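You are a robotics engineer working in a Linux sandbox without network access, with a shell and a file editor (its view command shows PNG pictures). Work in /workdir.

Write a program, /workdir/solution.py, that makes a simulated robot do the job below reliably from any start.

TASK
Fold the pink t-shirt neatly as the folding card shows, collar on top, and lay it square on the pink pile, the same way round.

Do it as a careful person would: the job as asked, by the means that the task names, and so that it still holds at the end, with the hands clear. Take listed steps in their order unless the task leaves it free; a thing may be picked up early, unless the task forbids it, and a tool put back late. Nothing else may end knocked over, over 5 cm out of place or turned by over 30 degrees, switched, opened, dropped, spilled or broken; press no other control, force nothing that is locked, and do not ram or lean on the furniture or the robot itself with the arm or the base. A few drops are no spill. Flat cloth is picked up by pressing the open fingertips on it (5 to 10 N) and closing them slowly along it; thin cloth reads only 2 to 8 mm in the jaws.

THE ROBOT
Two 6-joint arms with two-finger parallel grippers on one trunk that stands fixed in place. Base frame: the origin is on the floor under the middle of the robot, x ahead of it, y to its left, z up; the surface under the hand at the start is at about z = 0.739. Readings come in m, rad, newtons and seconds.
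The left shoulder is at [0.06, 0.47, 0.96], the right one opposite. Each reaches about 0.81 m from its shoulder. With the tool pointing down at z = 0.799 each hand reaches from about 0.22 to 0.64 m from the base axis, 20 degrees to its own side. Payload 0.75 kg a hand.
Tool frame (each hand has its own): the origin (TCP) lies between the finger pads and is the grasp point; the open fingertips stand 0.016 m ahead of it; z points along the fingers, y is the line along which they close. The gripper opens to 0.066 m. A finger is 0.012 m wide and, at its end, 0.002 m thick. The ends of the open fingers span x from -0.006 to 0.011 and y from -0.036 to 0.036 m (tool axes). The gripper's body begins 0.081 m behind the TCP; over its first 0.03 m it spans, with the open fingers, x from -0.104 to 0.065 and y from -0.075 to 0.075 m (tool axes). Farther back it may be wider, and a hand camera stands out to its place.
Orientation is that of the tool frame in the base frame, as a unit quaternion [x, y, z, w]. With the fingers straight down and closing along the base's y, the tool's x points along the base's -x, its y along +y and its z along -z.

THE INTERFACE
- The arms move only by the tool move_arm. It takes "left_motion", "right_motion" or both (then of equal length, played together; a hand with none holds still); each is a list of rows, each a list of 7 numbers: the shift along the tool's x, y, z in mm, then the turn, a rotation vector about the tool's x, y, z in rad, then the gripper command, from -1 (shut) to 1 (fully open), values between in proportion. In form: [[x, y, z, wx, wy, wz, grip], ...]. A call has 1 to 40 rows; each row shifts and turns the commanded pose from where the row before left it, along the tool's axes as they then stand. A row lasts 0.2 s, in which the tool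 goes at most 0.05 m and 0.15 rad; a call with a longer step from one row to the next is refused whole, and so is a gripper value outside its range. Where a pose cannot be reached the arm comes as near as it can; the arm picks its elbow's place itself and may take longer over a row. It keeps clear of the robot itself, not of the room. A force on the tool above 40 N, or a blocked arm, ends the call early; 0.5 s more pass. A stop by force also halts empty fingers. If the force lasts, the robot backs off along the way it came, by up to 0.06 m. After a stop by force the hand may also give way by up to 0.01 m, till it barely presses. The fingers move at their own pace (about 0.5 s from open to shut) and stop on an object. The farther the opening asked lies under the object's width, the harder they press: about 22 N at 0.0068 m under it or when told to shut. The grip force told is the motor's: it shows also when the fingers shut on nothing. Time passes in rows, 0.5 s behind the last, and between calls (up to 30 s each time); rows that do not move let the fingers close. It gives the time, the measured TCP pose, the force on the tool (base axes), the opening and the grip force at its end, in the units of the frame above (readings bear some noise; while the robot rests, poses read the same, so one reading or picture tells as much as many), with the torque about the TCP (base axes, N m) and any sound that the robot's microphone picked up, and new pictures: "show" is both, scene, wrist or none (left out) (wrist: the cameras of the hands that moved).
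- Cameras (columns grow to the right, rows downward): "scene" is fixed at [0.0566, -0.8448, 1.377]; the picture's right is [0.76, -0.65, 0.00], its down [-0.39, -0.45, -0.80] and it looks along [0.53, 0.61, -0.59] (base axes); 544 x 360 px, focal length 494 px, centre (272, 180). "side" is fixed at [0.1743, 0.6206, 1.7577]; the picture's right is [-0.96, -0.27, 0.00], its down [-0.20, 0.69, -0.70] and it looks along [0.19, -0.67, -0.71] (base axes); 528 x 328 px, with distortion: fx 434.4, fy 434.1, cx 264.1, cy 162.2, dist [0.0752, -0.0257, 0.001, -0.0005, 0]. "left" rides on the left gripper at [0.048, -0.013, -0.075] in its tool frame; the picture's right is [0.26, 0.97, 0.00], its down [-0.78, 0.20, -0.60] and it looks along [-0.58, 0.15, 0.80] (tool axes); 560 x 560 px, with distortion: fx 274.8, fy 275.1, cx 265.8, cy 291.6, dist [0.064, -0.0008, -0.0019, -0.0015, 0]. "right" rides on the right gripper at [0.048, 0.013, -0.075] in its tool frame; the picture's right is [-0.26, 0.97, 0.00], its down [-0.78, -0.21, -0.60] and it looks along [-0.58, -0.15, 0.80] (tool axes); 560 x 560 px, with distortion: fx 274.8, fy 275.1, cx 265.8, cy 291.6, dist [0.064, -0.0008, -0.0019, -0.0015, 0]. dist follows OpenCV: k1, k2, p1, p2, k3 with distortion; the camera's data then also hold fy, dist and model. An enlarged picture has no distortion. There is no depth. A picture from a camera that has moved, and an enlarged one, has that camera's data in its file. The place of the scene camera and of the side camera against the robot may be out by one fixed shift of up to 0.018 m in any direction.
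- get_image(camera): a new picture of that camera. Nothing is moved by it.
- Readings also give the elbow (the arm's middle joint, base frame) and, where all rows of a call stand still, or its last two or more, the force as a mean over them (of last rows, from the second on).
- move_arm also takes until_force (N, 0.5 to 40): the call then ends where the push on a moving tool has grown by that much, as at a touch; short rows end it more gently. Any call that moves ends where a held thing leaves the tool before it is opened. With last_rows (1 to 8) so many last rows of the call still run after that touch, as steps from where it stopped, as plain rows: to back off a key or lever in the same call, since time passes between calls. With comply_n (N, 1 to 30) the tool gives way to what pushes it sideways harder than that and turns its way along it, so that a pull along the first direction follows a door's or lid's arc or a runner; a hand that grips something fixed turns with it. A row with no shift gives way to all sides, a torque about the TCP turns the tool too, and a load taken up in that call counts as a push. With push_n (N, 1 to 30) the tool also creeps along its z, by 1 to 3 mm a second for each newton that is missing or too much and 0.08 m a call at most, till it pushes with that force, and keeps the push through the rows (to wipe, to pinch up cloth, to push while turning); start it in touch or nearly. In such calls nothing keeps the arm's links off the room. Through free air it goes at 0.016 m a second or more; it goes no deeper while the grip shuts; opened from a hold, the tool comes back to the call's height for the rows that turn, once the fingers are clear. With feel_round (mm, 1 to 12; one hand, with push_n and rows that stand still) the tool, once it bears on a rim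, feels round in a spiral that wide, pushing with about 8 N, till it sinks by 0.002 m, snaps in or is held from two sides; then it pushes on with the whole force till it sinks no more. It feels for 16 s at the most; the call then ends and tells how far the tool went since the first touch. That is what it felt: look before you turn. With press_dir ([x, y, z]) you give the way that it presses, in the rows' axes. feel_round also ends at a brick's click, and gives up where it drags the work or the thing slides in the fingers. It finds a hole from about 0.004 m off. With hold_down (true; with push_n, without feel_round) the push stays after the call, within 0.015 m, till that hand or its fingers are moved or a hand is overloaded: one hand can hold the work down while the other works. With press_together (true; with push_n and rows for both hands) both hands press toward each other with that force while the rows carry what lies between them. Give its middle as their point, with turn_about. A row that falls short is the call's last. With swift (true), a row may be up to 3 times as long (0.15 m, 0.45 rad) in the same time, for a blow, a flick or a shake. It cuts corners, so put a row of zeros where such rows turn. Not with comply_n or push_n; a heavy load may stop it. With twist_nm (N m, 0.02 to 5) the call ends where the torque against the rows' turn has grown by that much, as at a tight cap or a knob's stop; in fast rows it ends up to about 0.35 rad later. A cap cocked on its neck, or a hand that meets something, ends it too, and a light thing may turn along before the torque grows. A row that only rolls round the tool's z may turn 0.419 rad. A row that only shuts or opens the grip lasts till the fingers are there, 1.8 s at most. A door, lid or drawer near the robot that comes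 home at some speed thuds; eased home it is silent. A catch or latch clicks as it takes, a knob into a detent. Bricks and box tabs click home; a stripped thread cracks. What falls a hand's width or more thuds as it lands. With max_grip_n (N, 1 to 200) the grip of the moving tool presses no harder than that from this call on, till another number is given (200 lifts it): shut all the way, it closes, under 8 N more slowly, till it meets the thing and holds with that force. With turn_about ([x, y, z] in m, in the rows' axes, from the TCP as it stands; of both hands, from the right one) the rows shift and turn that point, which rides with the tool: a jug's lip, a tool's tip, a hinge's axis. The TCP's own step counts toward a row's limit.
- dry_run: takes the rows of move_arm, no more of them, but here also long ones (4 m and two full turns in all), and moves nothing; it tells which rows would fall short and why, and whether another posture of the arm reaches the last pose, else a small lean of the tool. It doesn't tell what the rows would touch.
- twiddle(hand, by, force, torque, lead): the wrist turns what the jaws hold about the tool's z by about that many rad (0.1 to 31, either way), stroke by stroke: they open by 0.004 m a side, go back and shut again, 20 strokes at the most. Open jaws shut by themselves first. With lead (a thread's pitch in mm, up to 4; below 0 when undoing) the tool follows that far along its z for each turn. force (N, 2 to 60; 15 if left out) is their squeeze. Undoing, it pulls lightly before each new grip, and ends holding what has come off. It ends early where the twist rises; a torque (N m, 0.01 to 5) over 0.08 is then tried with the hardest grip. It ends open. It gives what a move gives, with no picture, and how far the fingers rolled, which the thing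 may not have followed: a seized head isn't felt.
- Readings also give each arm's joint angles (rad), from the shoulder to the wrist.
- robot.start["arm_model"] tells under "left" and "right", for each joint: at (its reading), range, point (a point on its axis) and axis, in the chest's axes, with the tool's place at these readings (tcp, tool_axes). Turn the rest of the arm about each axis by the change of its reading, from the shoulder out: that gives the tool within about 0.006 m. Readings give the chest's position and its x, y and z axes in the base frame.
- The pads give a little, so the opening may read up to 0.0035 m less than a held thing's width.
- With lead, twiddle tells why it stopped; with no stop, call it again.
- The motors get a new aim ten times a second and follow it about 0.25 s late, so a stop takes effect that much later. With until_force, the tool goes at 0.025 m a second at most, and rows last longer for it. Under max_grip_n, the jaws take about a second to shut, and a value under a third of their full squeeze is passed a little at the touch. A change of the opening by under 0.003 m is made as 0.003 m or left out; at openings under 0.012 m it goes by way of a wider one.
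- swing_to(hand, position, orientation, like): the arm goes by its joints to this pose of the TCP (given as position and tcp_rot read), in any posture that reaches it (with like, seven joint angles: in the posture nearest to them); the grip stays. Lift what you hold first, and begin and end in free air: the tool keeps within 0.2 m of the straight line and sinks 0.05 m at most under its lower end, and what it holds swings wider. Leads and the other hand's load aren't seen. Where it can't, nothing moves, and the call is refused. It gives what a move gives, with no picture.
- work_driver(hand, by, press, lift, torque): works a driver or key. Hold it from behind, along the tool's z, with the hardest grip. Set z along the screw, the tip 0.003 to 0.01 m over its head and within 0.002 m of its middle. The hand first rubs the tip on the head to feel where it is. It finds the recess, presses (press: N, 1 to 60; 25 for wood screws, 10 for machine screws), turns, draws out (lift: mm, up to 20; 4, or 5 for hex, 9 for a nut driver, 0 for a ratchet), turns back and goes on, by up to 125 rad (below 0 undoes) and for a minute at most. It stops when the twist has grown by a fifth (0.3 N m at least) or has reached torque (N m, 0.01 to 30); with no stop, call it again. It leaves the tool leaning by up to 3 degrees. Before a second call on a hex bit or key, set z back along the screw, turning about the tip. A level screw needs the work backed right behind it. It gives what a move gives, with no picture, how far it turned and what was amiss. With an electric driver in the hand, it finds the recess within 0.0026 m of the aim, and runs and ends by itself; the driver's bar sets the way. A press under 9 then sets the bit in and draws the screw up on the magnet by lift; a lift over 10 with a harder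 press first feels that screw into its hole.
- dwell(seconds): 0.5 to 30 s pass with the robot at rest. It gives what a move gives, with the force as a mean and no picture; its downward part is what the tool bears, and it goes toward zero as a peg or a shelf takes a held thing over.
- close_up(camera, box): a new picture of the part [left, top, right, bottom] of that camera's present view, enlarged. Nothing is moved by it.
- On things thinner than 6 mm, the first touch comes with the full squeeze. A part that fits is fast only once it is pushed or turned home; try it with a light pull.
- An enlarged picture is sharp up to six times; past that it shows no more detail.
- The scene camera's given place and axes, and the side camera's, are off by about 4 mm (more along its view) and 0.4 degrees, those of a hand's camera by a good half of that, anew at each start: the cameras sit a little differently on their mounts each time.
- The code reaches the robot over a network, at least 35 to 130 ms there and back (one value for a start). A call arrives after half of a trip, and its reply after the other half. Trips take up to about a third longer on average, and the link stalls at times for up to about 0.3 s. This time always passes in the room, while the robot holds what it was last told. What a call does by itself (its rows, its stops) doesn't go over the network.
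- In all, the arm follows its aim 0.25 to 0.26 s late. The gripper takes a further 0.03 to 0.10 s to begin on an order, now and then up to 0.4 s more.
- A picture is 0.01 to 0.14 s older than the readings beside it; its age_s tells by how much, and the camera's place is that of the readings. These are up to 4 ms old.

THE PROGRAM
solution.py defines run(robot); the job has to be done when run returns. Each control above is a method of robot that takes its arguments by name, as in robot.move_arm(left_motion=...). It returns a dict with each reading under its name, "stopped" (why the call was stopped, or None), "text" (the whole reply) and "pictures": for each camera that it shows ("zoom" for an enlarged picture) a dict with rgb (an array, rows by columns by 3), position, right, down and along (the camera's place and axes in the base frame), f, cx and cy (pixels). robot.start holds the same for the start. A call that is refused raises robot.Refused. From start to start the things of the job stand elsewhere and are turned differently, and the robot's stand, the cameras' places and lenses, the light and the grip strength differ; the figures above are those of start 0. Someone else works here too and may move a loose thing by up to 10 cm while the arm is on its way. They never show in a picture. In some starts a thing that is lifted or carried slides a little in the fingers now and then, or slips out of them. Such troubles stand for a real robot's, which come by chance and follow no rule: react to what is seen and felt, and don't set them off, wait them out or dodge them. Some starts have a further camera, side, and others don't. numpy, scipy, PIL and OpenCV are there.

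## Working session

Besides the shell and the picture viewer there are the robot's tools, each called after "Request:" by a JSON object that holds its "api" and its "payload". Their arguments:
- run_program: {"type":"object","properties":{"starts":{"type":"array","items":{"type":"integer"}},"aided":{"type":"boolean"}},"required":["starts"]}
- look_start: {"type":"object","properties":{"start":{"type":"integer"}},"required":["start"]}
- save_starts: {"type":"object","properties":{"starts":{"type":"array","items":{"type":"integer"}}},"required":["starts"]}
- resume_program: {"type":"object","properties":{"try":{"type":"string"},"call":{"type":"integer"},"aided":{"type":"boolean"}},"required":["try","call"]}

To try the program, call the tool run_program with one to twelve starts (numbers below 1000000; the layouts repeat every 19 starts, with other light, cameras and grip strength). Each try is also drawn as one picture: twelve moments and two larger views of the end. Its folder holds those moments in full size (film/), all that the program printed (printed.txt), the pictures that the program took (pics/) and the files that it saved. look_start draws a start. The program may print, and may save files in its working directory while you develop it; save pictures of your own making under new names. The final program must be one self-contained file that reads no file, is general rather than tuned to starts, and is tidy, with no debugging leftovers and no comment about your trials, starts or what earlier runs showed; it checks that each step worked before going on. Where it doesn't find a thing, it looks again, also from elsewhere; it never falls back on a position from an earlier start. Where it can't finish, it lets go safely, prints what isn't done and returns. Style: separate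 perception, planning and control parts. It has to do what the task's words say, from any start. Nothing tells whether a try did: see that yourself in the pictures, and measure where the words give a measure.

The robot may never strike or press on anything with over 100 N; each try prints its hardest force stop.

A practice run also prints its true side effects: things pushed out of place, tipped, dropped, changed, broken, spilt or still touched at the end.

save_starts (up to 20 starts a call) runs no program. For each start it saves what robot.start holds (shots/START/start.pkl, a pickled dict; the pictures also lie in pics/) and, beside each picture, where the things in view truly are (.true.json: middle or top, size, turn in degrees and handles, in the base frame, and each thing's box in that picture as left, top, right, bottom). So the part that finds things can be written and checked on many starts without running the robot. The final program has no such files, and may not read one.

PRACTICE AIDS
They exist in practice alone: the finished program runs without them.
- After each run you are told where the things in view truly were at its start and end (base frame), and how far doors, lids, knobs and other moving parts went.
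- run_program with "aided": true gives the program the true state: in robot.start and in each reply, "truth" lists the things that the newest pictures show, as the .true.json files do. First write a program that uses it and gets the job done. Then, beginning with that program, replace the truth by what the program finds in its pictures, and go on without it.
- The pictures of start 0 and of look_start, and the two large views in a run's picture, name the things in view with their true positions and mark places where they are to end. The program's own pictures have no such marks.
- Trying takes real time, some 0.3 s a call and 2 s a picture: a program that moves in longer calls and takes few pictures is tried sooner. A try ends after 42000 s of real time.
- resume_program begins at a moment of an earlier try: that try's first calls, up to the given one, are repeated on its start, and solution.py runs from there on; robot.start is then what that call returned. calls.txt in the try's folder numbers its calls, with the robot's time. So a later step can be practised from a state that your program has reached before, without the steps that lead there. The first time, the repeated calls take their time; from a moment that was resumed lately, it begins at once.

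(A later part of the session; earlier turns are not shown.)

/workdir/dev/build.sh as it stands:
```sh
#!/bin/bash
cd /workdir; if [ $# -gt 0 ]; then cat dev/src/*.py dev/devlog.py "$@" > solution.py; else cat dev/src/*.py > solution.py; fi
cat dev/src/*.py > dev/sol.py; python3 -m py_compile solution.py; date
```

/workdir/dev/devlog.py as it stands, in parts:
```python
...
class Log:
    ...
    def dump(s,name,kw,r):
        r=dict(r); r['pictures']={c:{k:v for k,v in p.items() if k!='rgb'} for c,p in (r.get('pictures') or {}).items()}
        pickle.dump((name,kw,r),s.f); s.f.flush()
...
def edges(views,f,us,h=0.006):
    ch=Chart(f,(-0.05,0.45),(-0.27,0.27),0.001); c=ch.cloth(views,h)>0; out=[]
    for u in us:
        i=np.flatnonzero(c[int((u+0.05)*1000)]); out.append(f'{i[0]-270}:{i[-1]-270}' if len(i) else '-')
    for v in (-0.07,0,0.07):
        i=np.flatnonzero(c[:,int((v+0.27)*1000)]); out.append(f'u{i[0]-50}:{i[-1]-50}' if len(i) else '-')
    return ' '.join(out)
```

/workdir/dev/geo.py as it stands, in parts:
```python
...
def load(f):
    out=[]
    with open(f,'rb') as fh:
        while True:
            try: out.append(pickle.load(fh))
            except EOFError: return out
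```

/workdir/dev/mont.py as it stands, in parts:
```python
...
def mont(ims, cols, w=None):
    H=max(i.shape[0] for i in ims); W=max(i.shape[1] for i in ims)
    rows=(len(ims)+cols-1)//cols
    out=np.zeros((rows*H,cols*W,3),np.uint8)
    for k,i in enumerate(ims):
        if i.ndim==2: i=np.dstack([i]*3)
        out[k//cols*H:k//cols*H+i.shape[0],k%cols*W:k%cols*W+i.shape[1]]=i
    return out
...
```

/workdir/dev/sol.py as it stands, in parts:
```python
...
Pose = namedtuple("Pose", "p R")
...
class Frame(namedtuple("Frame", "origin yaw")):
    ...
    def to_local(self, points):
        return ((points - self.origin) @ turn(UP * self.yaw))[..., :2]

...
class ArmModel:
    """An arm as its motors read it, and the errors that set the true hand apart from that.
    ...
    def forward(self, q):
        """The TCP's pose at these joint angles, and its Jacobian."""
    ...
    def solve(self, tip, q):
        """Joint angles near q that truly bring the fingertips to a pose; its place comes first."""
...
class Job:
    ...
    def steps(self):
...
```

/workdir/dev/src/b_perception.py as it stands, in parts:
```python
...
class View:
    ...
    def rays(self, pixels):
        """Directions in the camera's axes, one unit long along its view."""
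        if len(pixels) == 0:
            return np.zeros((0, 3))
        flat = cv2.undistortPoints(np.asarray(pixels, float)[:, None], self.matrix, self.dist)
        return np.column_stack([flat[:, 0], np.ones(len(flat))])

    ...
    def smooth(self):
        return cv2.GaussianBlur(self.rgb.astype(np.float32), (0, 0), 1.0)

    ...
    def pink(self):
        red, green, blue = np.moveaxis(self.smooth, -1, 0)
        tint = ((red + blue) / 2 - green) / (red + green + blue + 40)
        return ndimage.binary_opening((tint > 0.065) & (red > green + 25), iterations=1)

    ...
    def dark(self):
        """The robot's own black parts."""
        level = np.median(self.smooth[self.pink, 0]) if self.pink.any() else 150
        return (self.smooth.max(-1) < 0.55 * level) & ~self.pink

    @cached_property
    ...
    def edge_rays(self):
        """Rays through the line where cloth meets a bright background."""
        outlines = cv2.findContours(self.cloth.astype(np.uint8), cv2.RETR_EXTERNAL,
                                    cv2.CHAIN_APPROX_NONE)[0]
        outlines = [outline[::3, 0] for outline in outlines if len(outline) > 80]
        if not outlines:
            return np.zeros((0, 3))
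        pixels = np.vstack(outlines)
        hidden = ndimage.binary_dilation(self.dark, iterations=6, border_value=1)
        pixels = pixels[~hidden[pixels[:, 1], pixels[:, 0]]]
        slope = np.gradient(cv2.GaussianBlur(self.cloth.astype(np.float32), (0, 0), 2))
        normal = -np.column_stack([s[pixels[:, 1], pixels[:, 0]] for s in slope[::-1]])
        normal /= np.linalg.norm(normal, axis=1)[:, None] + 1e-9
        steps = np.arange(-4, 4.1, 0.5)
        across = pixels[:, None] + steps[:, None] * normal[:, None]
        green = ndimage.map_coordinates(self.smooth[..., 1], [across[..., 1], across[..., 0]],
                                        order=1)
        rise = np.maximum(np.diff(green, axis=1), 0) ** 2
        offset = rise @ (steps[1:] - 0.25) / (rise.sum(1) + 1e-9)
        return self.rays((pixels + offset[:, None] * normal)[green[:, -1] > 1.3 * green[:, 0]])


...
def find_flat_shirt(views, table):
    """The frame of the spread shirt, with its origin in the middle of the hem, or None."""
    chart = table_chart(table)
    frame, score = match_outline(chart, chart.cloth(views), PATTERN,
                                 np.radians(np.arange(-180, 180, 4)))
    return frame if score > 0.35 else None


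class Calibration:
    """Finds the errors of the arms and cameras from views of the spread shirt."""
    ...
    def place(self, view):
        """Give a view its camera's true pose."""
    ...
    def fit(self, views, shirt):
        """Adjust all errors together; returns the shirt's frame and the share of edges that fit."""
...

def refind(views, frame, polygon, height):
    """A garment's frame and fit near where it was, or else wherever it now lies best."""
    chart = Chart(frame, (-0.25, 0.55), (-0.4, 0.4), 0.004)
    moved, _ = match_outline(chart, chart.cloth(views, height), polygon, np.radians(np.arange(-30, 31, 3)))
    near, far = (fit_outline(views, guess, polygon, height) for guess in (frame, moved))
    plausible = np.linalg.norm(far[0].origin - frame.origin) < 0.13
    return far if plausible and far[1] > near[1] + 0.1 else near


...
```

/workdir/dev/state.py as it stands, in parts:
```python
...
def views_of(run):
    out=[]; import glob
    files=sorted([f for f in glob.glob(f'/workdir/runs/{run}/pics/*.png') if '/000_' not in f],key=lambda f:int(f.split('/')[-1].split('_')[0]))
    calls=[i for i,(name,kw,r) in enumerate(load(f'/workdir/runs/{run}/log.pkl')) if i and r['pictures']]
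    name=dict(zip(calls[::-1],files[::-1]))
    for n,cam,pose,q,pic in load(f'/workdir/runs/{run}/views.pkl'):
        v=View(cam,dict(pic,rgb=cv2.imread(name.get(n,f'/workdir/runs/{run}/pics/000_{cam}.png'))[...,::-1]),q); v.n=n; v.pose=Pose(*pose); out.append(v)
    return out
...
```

View /tmp/m.png

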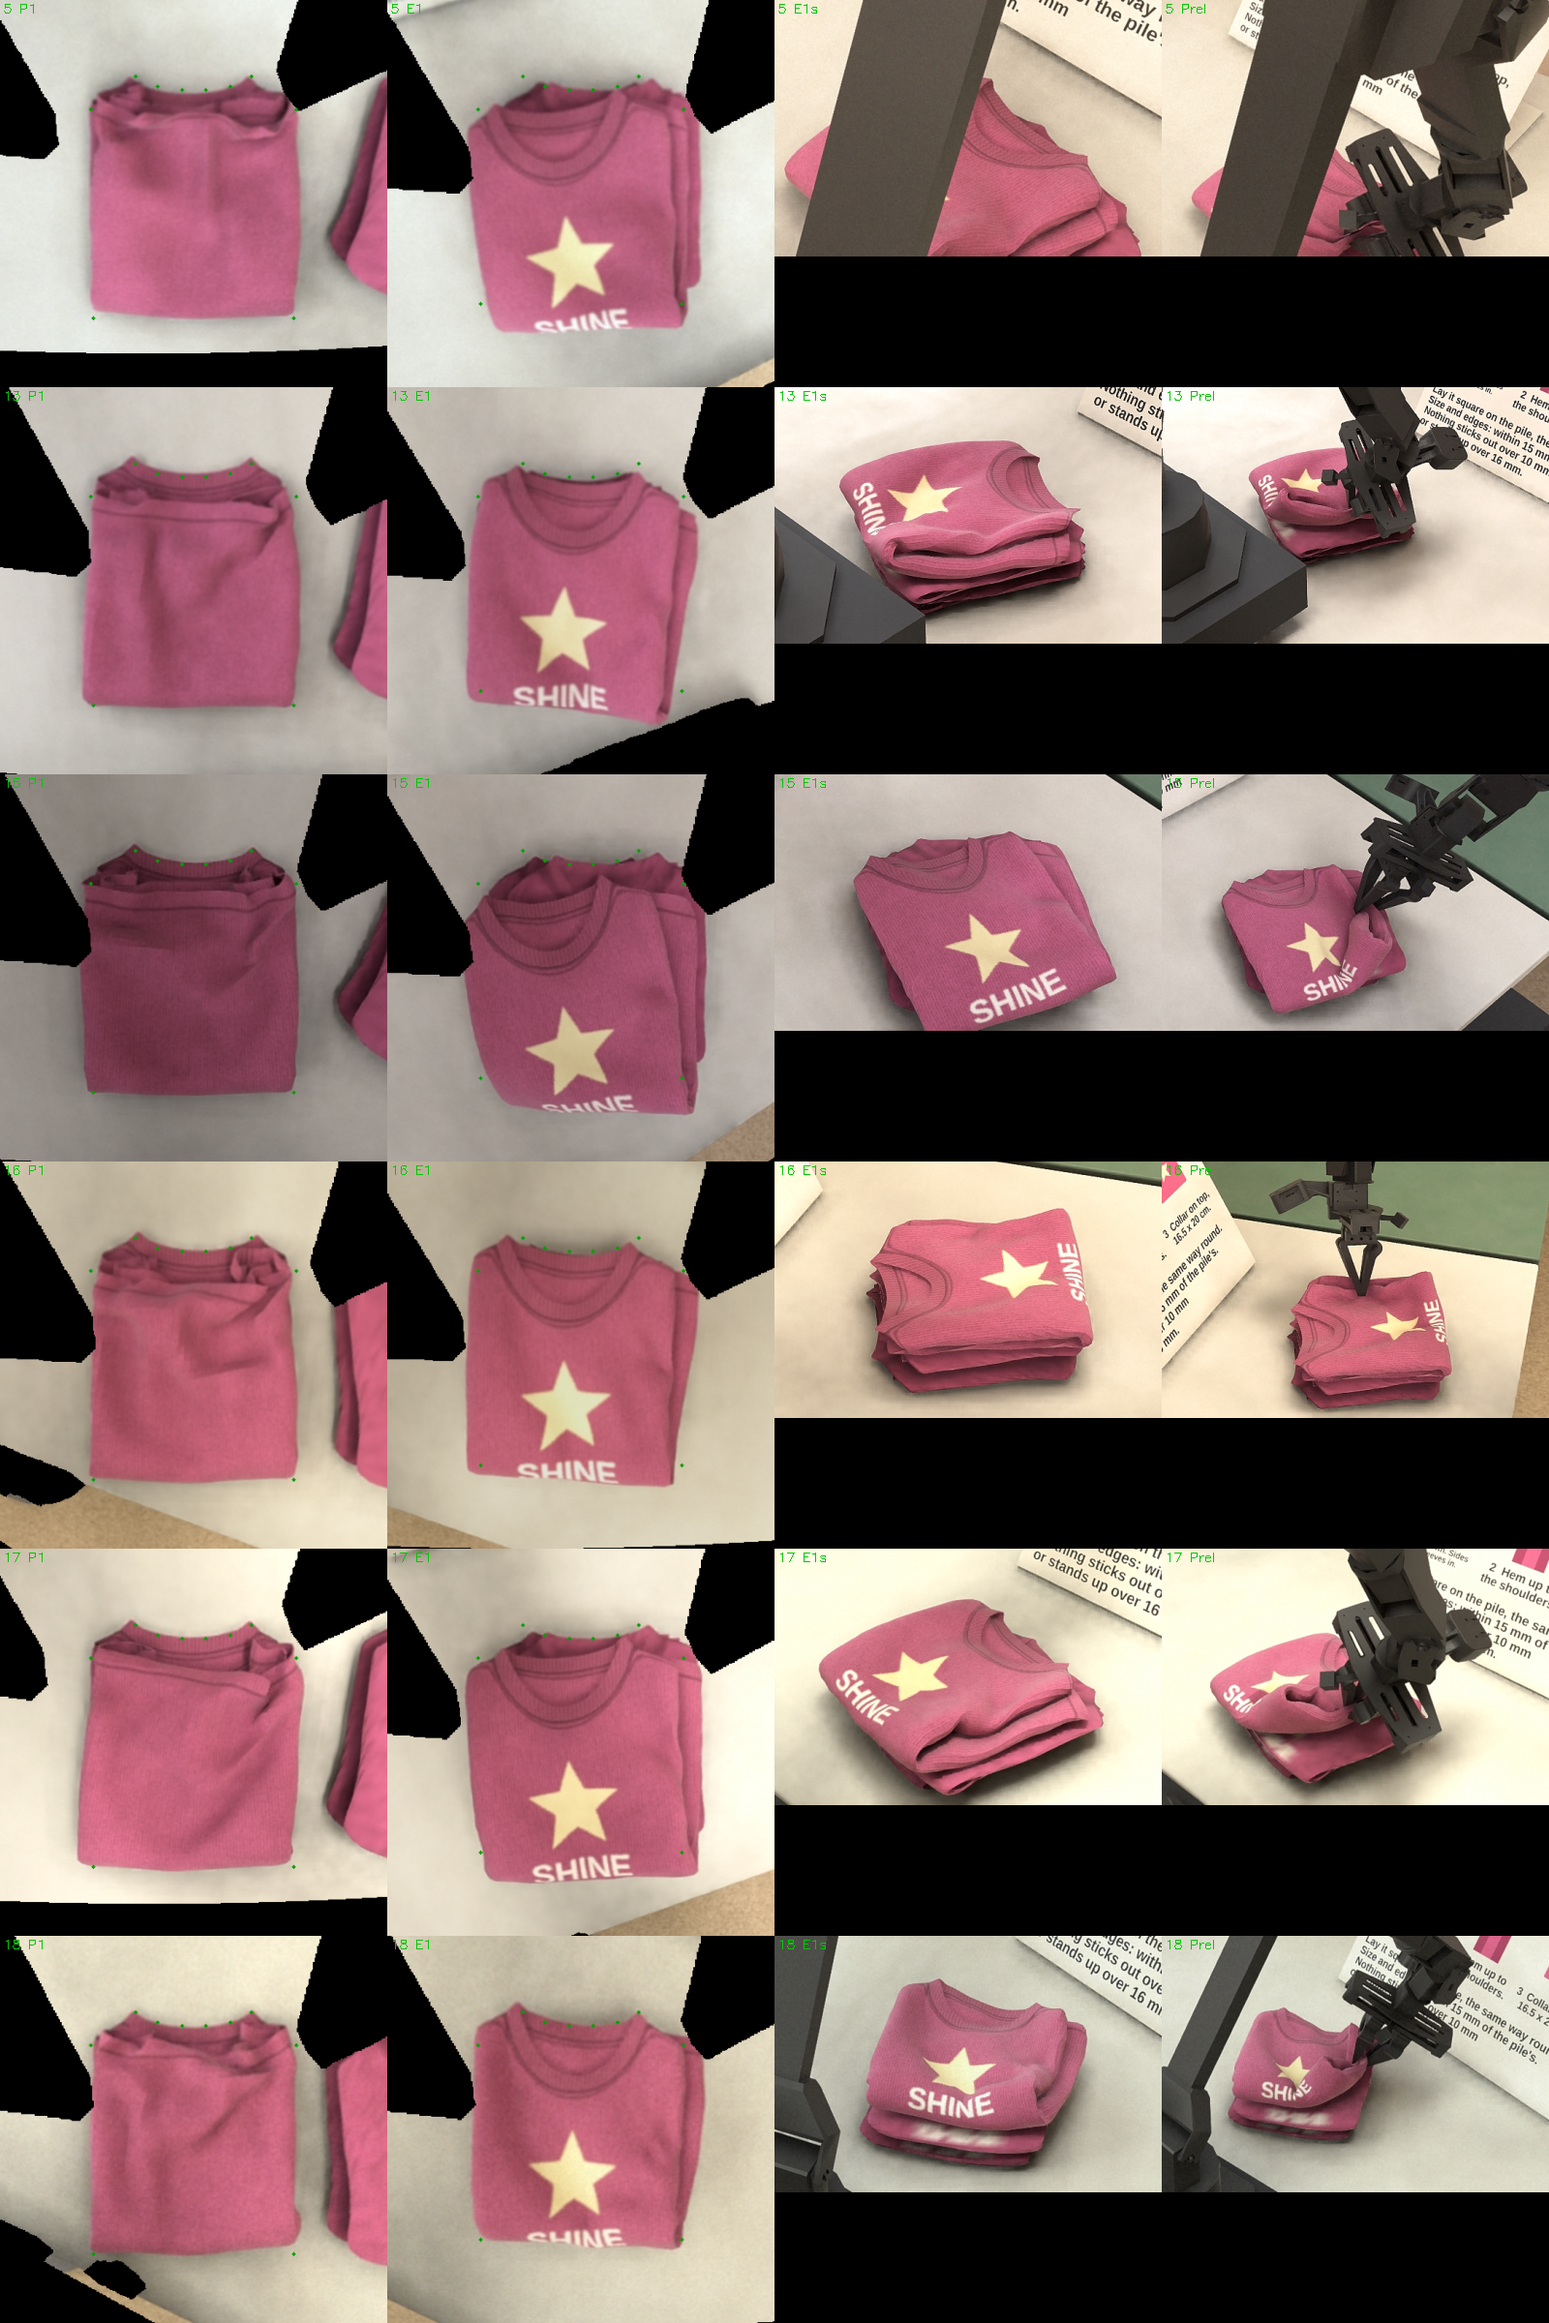

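```bash
cd /workdir && ls shots | head -40 | tr '\n' ' '; ls shots/0 shots/0/pics; python3 - <<'E'
import json,glob,pickle,numpy as np
for s in range(19):
    T={}
    for f in glob.glob(f'shots/{s}/pics/*.true.json'):
        d=json.load(open(f)); d=d if isinstance(d,list) else d.get('things',d)
        for t in sorted(d,key=lambda t:t['centre'][2]): T[t['name']]=t
    if s==0:
        for t in T.values(): print(t)
    print(s,{k[:9]:(np.round(np.array(t['centre'][:2])*1000).astype(int).tolist(),t.get('yaw')) for k,t in T.items()})
print(pickle.load(open('shots/0/start.pkl','rb'))['arm_model']['right']['range'])
E
```

```text
0 1 10 11 12 13 14 15 16 17 18 19 2 3 4 5 6 7 8 9 shots/0:
pics
start.pkl

shots/0/pics:
000_left.json
000_left.png
000_left.true.json
000_right.json
000_right.png
000_right.true.json
000_scene.json
000_scene.png
000_scene.true.json
000_side.json
000_side.png
000_side.true.json
{'name': 'pink t-shirt', 'centre': [0.481, 0.065, 0.742], 'corners': [[0.246, -0.031, 0.741], [0.523, -0.183, 0.742], [0.636, 0.263, 0.742], [0.32, 0.261, 0.742]], 'top_z': 0.748, 'own_corners': [[0.246, -0.031, 0.741], [0.32, 0.261, 0.742], [0.636, 0.263, 0.742], [0.523, -0.183, 0.742]], 'lies_open': 1.0, 'neck': [0.656, 0.02, 0.741], 'box': [-54, -29, 344, 329]}
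{'name': 'folded pink t-shirt', 'centre': [0.414, -0.42, 0.77], 'size': [0.18, 0.199, 0.02], 'yaw': -107.0, 'tilt': 0, 'foot_top_z': [0.76, 0.78]}
0 {'pink t-sh': ([481, 65], None), 'folded pi': ([414, -420], -107.0)}
1 {'pink t-sh': ([425, 74], None), 'folded pi': ([500, -379], -109.0)}
2 {'pink t-sh': ([454, -110], None), 'folded pi': ([327, -517], -87.0)}
3 {'pink t-sh': ([426, -112], None), 'folded pi': ([379, -537], -83.0), 'folding c': ([686, -485], -86.0)}
4 {'pink t-sh': ([452, -59], None), 'folded pi': ([405, -519], -111.0)}
5 {'pink t-sh': ([413, 34], None), 'folded pi': ([406, -392], -115.0), 'folding c': ([724, -333], -100.0)}
6 {'pink t-sh': ([411, 66], None), 'folded pi': ([380, -455], -99.0), 'folding c': ([636, -406], -87.0)}
7 {'pink t-sh': ([446, -51], None), 'folded pi': ([403, -452], -68.0)}
8 {'pink t-sh': ([471, 95], None), 'folded pi': ([409, -335], -98.0)}
9 {'pink t-sh': ([426, -3], None), 'folded pi': ([409, -400], -87.0), 'folding c': ([701, -404], -87.0)}
10 {'pink t-sh': ([406, 42], None), 'folded pi': ([379, -407], -87.0)}
11 {'pink t-sh': ([418, 121], None), 'folded pi': ([374, -339], -59.0)}
12 {'pink t-sh': ([465, 91], None), 'folded pi': ([405, -286], -89.0)}
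13 {'pink t-sh': ([405, -123], None), 'folded pi': ([340, -482], -109.0)}
14 {'pink t-sh': ([431, -45], None), 'folded pi': ([388, -437], -74.0)}
15 {'pink t-sh': ([415, -84], None), 'folded pi': ([409, -549], -123.0)}
16 {'pink t-sh': ([463, -7], None), 'folded pi': ([453, -518], -65.0)}
17 {'pink t-sh': ([508, -69], None), 'folded pi': ([413, -388], -109.0)}
18 {'pink t-sh': ([420, -37], None), 'folded pi': ([416, -388], -61.0)}
[[-3.05433, 3.05433], [-1.81514, 1.22173], [0.0, 0.0], [0.03491, 3.10669], [-3.05433, 3.05433], [-1.8326, 2.19911], [-3.05433, 3.05433]]
```

```bash
cd /workdir && cat dev/fake.py dev/fake_hooks.py dev/geo.py dev/mont.py | head -150; grep -h "TROUBLE\|PUTBACK" runs/011_start*/dev.txt | sort | uniq -c; nproc
```

```text
"""Kinematic stand-in to shake out Python errors before a real try."""
import sys,os,pickle,numpy as np,importlib.util
from scipy.spatial.transform import Rotation as Ro
start=int(sys.argv[1]) if len(sys.argv)>1 else 0
os.makedirs(f'/tmp/fake_start{start}',exist_ok=True); os.chdir(f'/tmp/fake_start{start}')
spec=importlib.util.spec_from_file_location('S','/workdir/solution.py'); S=importlib.util.module_from_spec(spec); spec.loader.exec_module(S)
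class Fake:
    class Refused(Exception): pass
    def __init__(s):
        s.start=pickle.load(open(f'/workdir/shots/{start%19}/start.pkl','rb')); s.r=dict(s.start,stopped=None,text='',pictures={})
        s.m={h:S.ArmModel(s.start,h) for h in S.HANDS}; s.q={h:np.array(s.start[h+'_joint angles'])[s.m[h].used] for h in S.HANDS}
        s.c={h:S.Pose(np.array(s.start[h+'_position']),Ro.from_quat(s.start[h+'_tcp_rot']).as_matrix()) for h in S.HANDS}; s.n=0
    def move_arm(s,**kw):
        s.n+=1
        for h in S.HANDS:
            rows=kw.get(h+'_motion')
            if not rows: continue
            for i,r in enumerate(rows):
                assert np.linalg.norm(r[:3])<=50 and np.linalg.norm(r[3:6])<=.15
                c=s.c[h]; s.c[h]=c=S.Pose(c.p+c.R@r[:3]/1000,c.R@S.turn(r[3:6]))
                q=s.m[h].solve(S.shifted(c,c.R@S.TIP),s.q[h]); miss=np.linalg.norm(s.m[h].forward(q)[0].p-c.p)
                if miss>.002 or np.abs(q-s.q[h]).max()>0.5 or (np.abs(q[:,None]-s.m[h].limits)<0.004).any(): print('call',s.n,h,'row',i,'miss',round(miss,4),q.round(2))
                s.q[h]=q
            z=(c.p+c.R@S.TIP)[2]
            s.r.update({h+'_position':c.p,h+'_tcp_rot':Ro.from_matrix(c.R).as_quat(),h+'_joint angles':np.insert(q,2,0),h+'_opening':max(0.003,(r[6]+1)*.033),h+'_contact_force':[0,0,max(0,(0.742-z)*1700)]})
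            n=len(rows)
        s.r['clock']=round(s.r['clock']+0.6+0.2*n,1)
        return dict(s.r)
    def get_image(s,camera,**k): return {'pictures':{camera:s.start['pictures'][camera]},'stopped':None,'text':''}
    close_up=get_image
    def dry_run(s,**k): return {'stopped':None,'text':'','pictures':{}}
    def dwell(s,**k): return dict(s.r)
S.fit_outline=lambda views,frame,*a,**k:(frame,1.0)
S.Calibration.fit=lambda self,views,shirt:(shirt,1.0)
if os.path.exists('/workdir/dev/fake_hooks.py'): exec(open('/workdir/dev/fake_hooks.py').read())
f=Fake(); S.run(f); print('clock',f.r['clock'],'moves',f.n)
import json,glob
T={}
for f in glob.glob(f'/workdir/shots/{start%19}/**/*.true.json',recursive=True):
    d=json.load(open(f)); d=d if isinstance(d,list) else d.get('things',d)
    for t in sorted(d,key=lambda t:t['centre'][2]): T[t['name']]=t
t=T['folded pink t-shirt']; P=S.Frame(np.r_[t['centre'][:2],0.782],np.radians(t['yaw']+90))
S.spot_piles=lambda *a:[P]; S.read_pile=lambda *a:P; S.misfit=lambda *a:(0.0,0.0); S.find_star=lambda v,f,h:f.moved(S.STAR,0)
S.top=lambda *a,**k:None; S.edges=lambda *a,**k:''
_m=Fake.move_arm
def move(s,**kw):
    r=_m(s,**kw)
    for h in S.HANDS:
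        c=s.c[h]; t=c.p+c.R@S.TIP; yaw=abs(S.bearing(-c.R[:,0]))
        if h+'_motion' in kw and t[2]<0.82 and t[0]-0.11*c.R[0,2]<(0.243 if yaw<0.8 else 0.255): print('call',s.n,h,'STAND',t.round(3),c.R[0,2].round(2))
        H=S._J[0].hands[h]
        if h+'_motion' in kw and np.linalg.norm(H.aim.p-t)>0.012: print('call',s.n,h,'OFF',H.aim.p.round(3),t.round(3))
    return r
Fake.move_arm=move
import numpy as np, cv2, pickle, json
def project(cam,P):
    P=np.asarray(P,float)
    d=P-np.asarray(cam['position'])
    z=d@np.asarray(cam['along']); x=d@np.asarray(cam['right'])/z; y=d@np.asarray(cam['down'])/z
    if 'dist' in cam and cam['dist'] is not None:
        k1,k2,p1,p2,k3=cam['dist']; r2=x*x+y*y
        g=1+k1*r2+k2*r2*r2+k3*r2**3
        x,y=x*g+2*p1*x*y+p2*(r2+2*x*x), y*g+p1*(r2+2*y*y)+2*p2*x*y
        bad=r2>3.5
        x=np.where(bad,1e3,x)
    x=np.where(z<=0,1e3,x)
    return np.stack([cam['cx']+cam['f']*x, cam['cy']+cam.get('fy',cam['f'])*y],-1)
def topview(cam,z,x0=0.1,x1=0.85,y0=-0.75,y1=0.45,res=0.001):
    xs=np.arange(x1,x0,-res); ys=np.arange(y1,y0,-res)
    X,Y=np.meshgrid(xs,ys,indexing='ij')
    uv=project(cam,np.stack([X,Y,np.full_like(X,z)],-1)).astype(np.float32)
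    return cv2.remap(np.asarray(cam['rgb'],np.uint8),uv[...,0]-.5,uv[...,1]-.5,cv2.INTER_CUBIC)
def load(f):
    out=[]
    with open(f,'rb') as fh:
        while True:
            try: out.append(pickle.load(fh))
            except EOFError: return out
import pickle, numpy as np, cv2,sys
def mont(ims, cols, w=None):
    H=max(i.shape[0] for i in ims); W=max(i.shape[1] for i in ims)
    rows=(len(ims)+cols-1)//cols
    out=np.zeros((rows*H,cols*W,3),np.uint8)
    for k,i in enumerate(ims):
        if i.ndim==2: i=np.dstack([i]*3)
        out[k//cols*H:k//cols*H+i.shape[0],k%cols*W:k%cols*W+i.shape[1]]=i
    return out
if __name__=='__main__':
    for cam in ['scene','side']:
        ims=[]
        for s in range(20):
            d=pickle.load(open(f'shots/{s}/start.pkl','rb'))
            if cam in d['pictures']:
                im=np.array(d['pictures'][cam]['rgb']).astype(np.uint8).copy()
                print(s,cam,im.shape,d['pictures'][cam]['position'],d['pictures'][cam]['f'])
            else: im=np.zeros((100,100,3),np.uint8)
            cv2.putText(im,str(s),(5,25),0,0.8,(0,255,0),2)
            ims.append(im[:,:,::-1])
        cv2.imwrite(f'/tmp/{cam}_a.png',mont(ims[:9],3))
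        cv2.imwrite(f'/tmp/{cam}_b.png',mont(ims[9:],3))
     13 PUTBACK
      6 TROUBLE lay_on_pile the cloth's edge is not under the fingers
     18 TROUBLE take the cloth's edge is not under the fingers
2
```

```bash
cd /workdir && cat > dev/cards.py <<'E'
import sys,glob,re,pickle,numpy as np; sys.path.insert(0,'/workdir/dev')
from geo import load
C={}
for f in glob.glob('runs/*/log.pkl'):
    s=int(re.findall(r'start(\d+)',f)[0])%19
    try: L=load(f)
    except Exception: continue
    for e in L:
        r=e[2] if len(e)==3 and isinstance(e[2],dict) else {}
        for t in r.get('truth') or []:
            if t['name']!='pink t-shirt': C.setdefault(s,{}).setdefault(t['name'],t)
pickle.dump(C,open('dev/cards.pkl','wb'))
for s in sorted(C): print(s,{k[:9]:(np.round(np.array(t['centre'][:2])*1000).astype(int).tolist(),t.get('yaw')) for k,t in C[s].items()})
print(C[3])
E
python3 dev/cards.py; cat runs/011_start15/printed.txt | head -30
```

```text
0 {'folded pi': ([414, -420], -107.0), 'folding c': ([712, -442], -99.0), 'label fee': ([441, 751], -93.0)}
1 {'folded pi': ([500, -379], -109.0), 'folding c': ([776, -366], -89.0), 'label fee': ([312, 785], -84.0)}
2 {'folded pi': ([327, -517], -87.0), 'label fee': ([480, 622], -94.0), 'teal mail': ([429, 766], None), 'folding c': ([678, -627], -96.0)}
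3 {'folded pi': ([379, -537], -83.0), 'folding c': ([686, -485], -86.0), 'label fee': ([383, 675], -89.0), 'bulb rack': ([390, -1135], -89.0)}
4 {'folded pi': ([405, -519], -111.0), 'folding c': ([712, -526], -89.0), 'label fee': ([407, 631], -90.0), 'teal mail': ([346, 772], None)}
5 {'folded pi': ([406, -392], -115.0), 'folding c': ([724, -333], -100.0), 'label fee': ([384, 786], -89.0)}
6 {'folded pi': ([380, -455], -99.0), 'folding c': ([636, -406], -87.0), 'label fee': ([359, 754], -91.0)}
7 {'folded pi': ([403, -452], -68.0), 'folding c': ([720, -485], -84.0), 'label fee': ([407, 699], -89.0)}
8 {'folded pi': ([409, -335], -98.0), 'folding c': ([742, -422], -70.0), 'label fee': ([405, 798], -88.0)}
9 {'folded pi': ([409, -400], -87.0), 'folding c': ([701, -404], -87.0)}
10 {'folded pi': ([379, -407], -87.0), 'label fee': ([385, 762], -90.0), 'folding c': ([698, -460], -88.0)}
11 {'folded pi': ([374, -339], -59.0), 'folding c': ([649, -389], -86.0), 'label fee': ([375, 813], -89.0)}
12 {'folded pi': ([405, -286], -89.0), 'folding c': ([751, -365], -88.0)}
13 {'folded pi': ([340, -482], -109.0), 'folding c': ([684, -602], -92.0), 'label fee': ([455, 610], -96.0), 'teal mail': ([408, 756], None)}
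14 {'folded pi': ([388, -437], -74.0), 'folding c': ([660, -445], -95.0), 'label fee': ([352, 749], -88.0)}
15 {'folded pi': ([409, -549], -123.0), 'folding c': ([776, -556], -92.0), 'label fee': ([412, 646], -90.0), 'teal mail': ([351, 787], None)}
16 {'folded pi': ([453, -518], -65.0), 'folding c': ([784, -464], -98.0)}
17 {'folded pi': ([413, -388], -109.0), 'folding c': ([724, -493], -93.0), 'label fee': ([470, 733], -91.0)}
18 {'folded pi': ([416, -388], -61.0), 'folding c': ([717, -481], -101.0)}
{'folded pink t-shirt': {'name': 'folded pink t-shirt', 'centre': [0.379, -0.537, 0.764], 'size': [0.18, 0.199, 0.02], 'yaw': -83.0, 'tilt': 0, 'foot_top_z': [0.754, 0.774]}, 'folding card': {'name': 'folding card', 'centre': [0.686, -0.485, 0.866], 'size': [0.42, 0.193, 0.265], 'yaw': -86.0, 'tilt': 0, 'foot_top_z': [0.734, 0.999]}, 'label feeder': {'name': 'label feeder', 'centre': [0.383, 0.675, 0.771], 'size': [0.12, 0.118, 0.075], 'yaw': -89.0, 'tilt': 0, 'foot_top_z': [0.734, 0.809]}, 'bulb rack': {'name': 'bulb rack', 'centre': [0.39, -1.135, 0.744], 'size': [0.124, 0.194, 0.021], 'yaw': -89.0, 'tilt': 0, 'foot_top_z': [0.734, 0.755]}}
Done: the shirt is folded and lies square on the pile.
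```

```bash
cd /workdir && cat > /tmp/e.py <<'E'
import sys; sys.path.insert(0,'/workdir/dev')
from state import *
from mont import mont
ims=[]
for s in (1,2,3,4,7,12):
    vs=views_of(f'011_start{s}')
    n=int(re.findall(r'P\d n (\d+)',open(f'runs/011_start{s}/dev.txt').read().split('TROUBLE')[0])[-1])
    v=[v for v in vs if v.n==n+2][0]; ims.append(v.rgb[::-1,::-1,::-1])
cv2.imwrite('/tmp/m.png',mont(ims,3))
E
python3 /tmp/e.py
```

```text
(no output)
```

View /tmp/m.png

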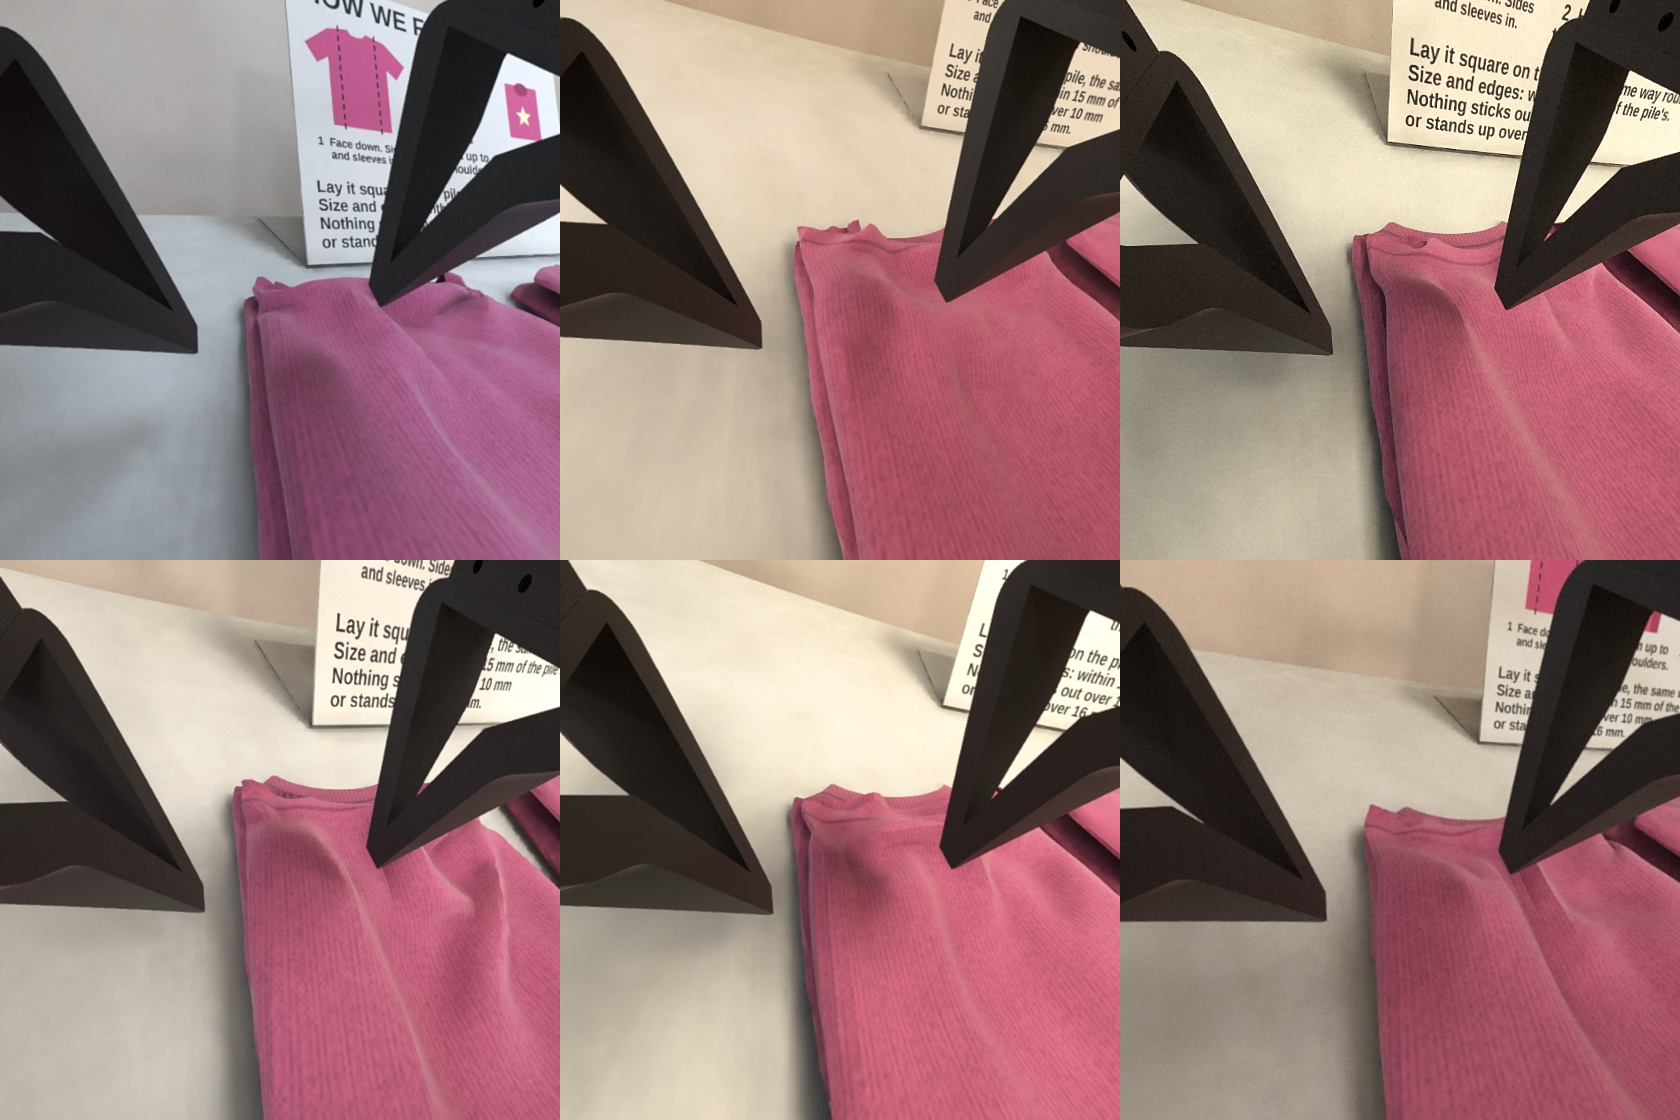

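```bash
cd /workdir && cp -r dev/src dev/src_v11 && cp dev/sol.py dev/sol_v11.py && python3 - <<'E'
import re
p='dev/src/b_perception.py'; s=open(p).read()
s=s.replace('''        """The robot's own black parts."""
        level = np.median(self.smooth[self.pink, 0]) if self.pink.any() else 150
        return (self.smooth.max(-1) < 0.55 * level) & ~self.pink
''','''        """The robot's own black parts, without the thin shadows along the cloth's edges."""
        level = np.median(self.smooth[self.pink, 0]) if self.pink.any() else 150
        brightness = np.where(self.pink, 1, self.smooth.max(-1) / level)
        return ndimage.binary_opening(brightness < 0.55, iterations=4) | (brightness < 0.35)
''')
s=s.replace('''        green = ndimage.map_coordinates(self.smooth[..., 1], [across[..., 1], across[..., 0]],
                                        order=1)
        rise = np.maximum(np.diff(green, axis=1), 0) ** 2
        offset = rise @ (steps[1:] - 0.25) / (rise.sum(1) + 1e-9)
        return self.rays((pixels + offset[:, None] * normal)[green[:, -1] > 1.3 * green[:, 0]])
''','''        redness = ndimage.map_coordinates(self.smooth[..., 0] - self.smooth[..., 1],
                                          [across[..., 1], across[..., 0]], order=1)
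        fall = np.minimum(np.diff(redness, axis=1), 0) ** 2
        offset = fall @ (steps[1:] - 0.25) / (fall.sum(1) + 1e-9)
        return self.rays((pixels + offset[:, None] * normal)[redness[:, -1] < 0.6 * redness[:, 0]])
''').replace("where cloth meets a bright background","where cloth meets the background")
s=s.replace("\n\n\n\n\ndef refind","\n\n\ndef refind")
open(p,'w').write(s)
E
dev/build.sh dev/hooks.py; cat > dev/caltest.py <<'E'
import sys,importlib; sys.path.insert(0,'/workdir/dev')
import state,sol,sol_v11,numpy as np,time
from geo import load
for s in (1,2,3,4,5,7,12,13,15,16,17,18):
    run=f'011_start{s}'; st=load(f'/workdir/runs/{run}/log.pkl')[0][2]; out=[]
    T={t['name']:t for t in st['truth']}; z=min(t['foot_top_z'][0] for t in st['truth'] if 'foot_top_z' in t)
    for S in (sol_v11,sol):
        state.View=S.View; vs=state.views_of(run); models={h:S.ArmModel(st,h) for h in S.HANDS}; cal=S.Calibration(models)
        n0=len(st['pictures']); vs=[cal.place(v) for v in vs[:12+n0]]
        shirt,share=cal.fit(vs,S.find_flat_shirt(vs,0.74))
        tips=[]
        for h,p in (('right',[.45,-.5,.79]),('right',[.45,-.2,.74]),('left',[.3,0,.74])):
            m=models[h]; q=m.solve(S.Pose(np.array(p),S.FINGERS_DOWN),np.array(st[h+'_joint angles'])[m.used]); t=m.forward(q)[0]; tips.append(t.p+t.R@S.TIP-p)
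        out.append(np.array(tips)*1000); print(s,f'{share:.3f} z{(shirt.origin[2]-z)*1000:.1f}',np.round(shirt.to_local(np.array(T['pink t-shirt']['neck']))*1000,1),end=' | ')
    print(np.round(out[1]-out[0],1).tolist())
E
python3 dev/caltest.py
```

```text
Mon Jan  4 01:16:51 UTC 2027
1 0.967 z4.6 [383.3  -5. ] | 1 0.955 z5.2 [381.8  -5.8] | [[-1.3, 0.7, -0.4], [-1.1, -0.0, -0.6], [-0.8, -0.9, -1.6]]
2 0.961 z4.9 [386.4  -1.5] | 2 0.956 z4.9 [384.5  -1.1] | [[-0.1, 1.1, -1.0], [-0.7, 0.9, -1.2], [-0.9, 0.3, -0.6]]
3 0.961 z3.5 [383.1  -3. ] | 3 0.953 z3.7 [381.6  -1.9] | [[0.3, 1.5, -0.8], [-0.6, 1.5, -1.1], [-0.6, -0.2, -0.5]]
4 0.959 z1.1 [386.4  -5.1] | 4 0.952 z1.7 [384.2  -5. ] | [[-0.6, 0.8, -0.8], [-0.7, 0.3, -1.0], [-1.1, -0.1, -0.8]]
5 0.962 z2.5 [387.1   0.7] | 5 0.951 z2.6 [385.4   0.6] | [[-0.3, 1.3, -0.6], [-0.9, 1.1, -0.8], [-0.3, -0.1, -0.9]]
7 0.961 z3.3 [386.9   6.6] | 7 0.949 z4.0 [385.4   5.9] | [[-0.2, 0.3, -1.1], [-0.2, 0.0, -1.4], [-1.1, -1.0, -1.1]]
12 0.957 z2.1 [385.3   3. ] | 12 0.948 z2.7 [383.2   3.2] | [[-0.3, 1.2, -0.9], [-0.9, 0.8, -1.2], [-1.4, -0.3, -1.6]]
13 0.966 z4.3 [391.7   2.2] | 13 0.946 z4.6 [389.8   2.3] | [[0.2, 0.9, -1.2], [-0.4, 0.8, -1.3], [-0.9, 0.0, -0.6]]
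15 0.969 z3.6 [385.9  -5.8] | 15 0.950 z3.4 [384.3  -5.5] | [[0.3, 0.8, -0.9], [0.0, 0.9, -1.1], [-0.8, -0.2, 0.0]]
16 0.961 z1.3 [387.7   0.4] | 16 0.956 z1.6 [3.857e+02 3.000e-01] | [[0.0, 0.8, -1.1], [-0.4, 0.6, -1.4], [-0.8, -0.0, -0.5]]
17 0.947 z2.8 [388.2   0.8] | 17 0.944 z3.8 [386.6   0.7] | [[-0.2, 0.7, -1.3], [-0.6, 0.6, -1.5], [-0.8, -0.2, -1.1]]
18 0.948 z2.1 [386.    4.2] | 18 0.938 z2.3 [384.2   3.3] | [[-1.1, 0.1, -0.6], [-0.8, -0.5, -0.7], [-1.2, -1.1, -1.0]]
```

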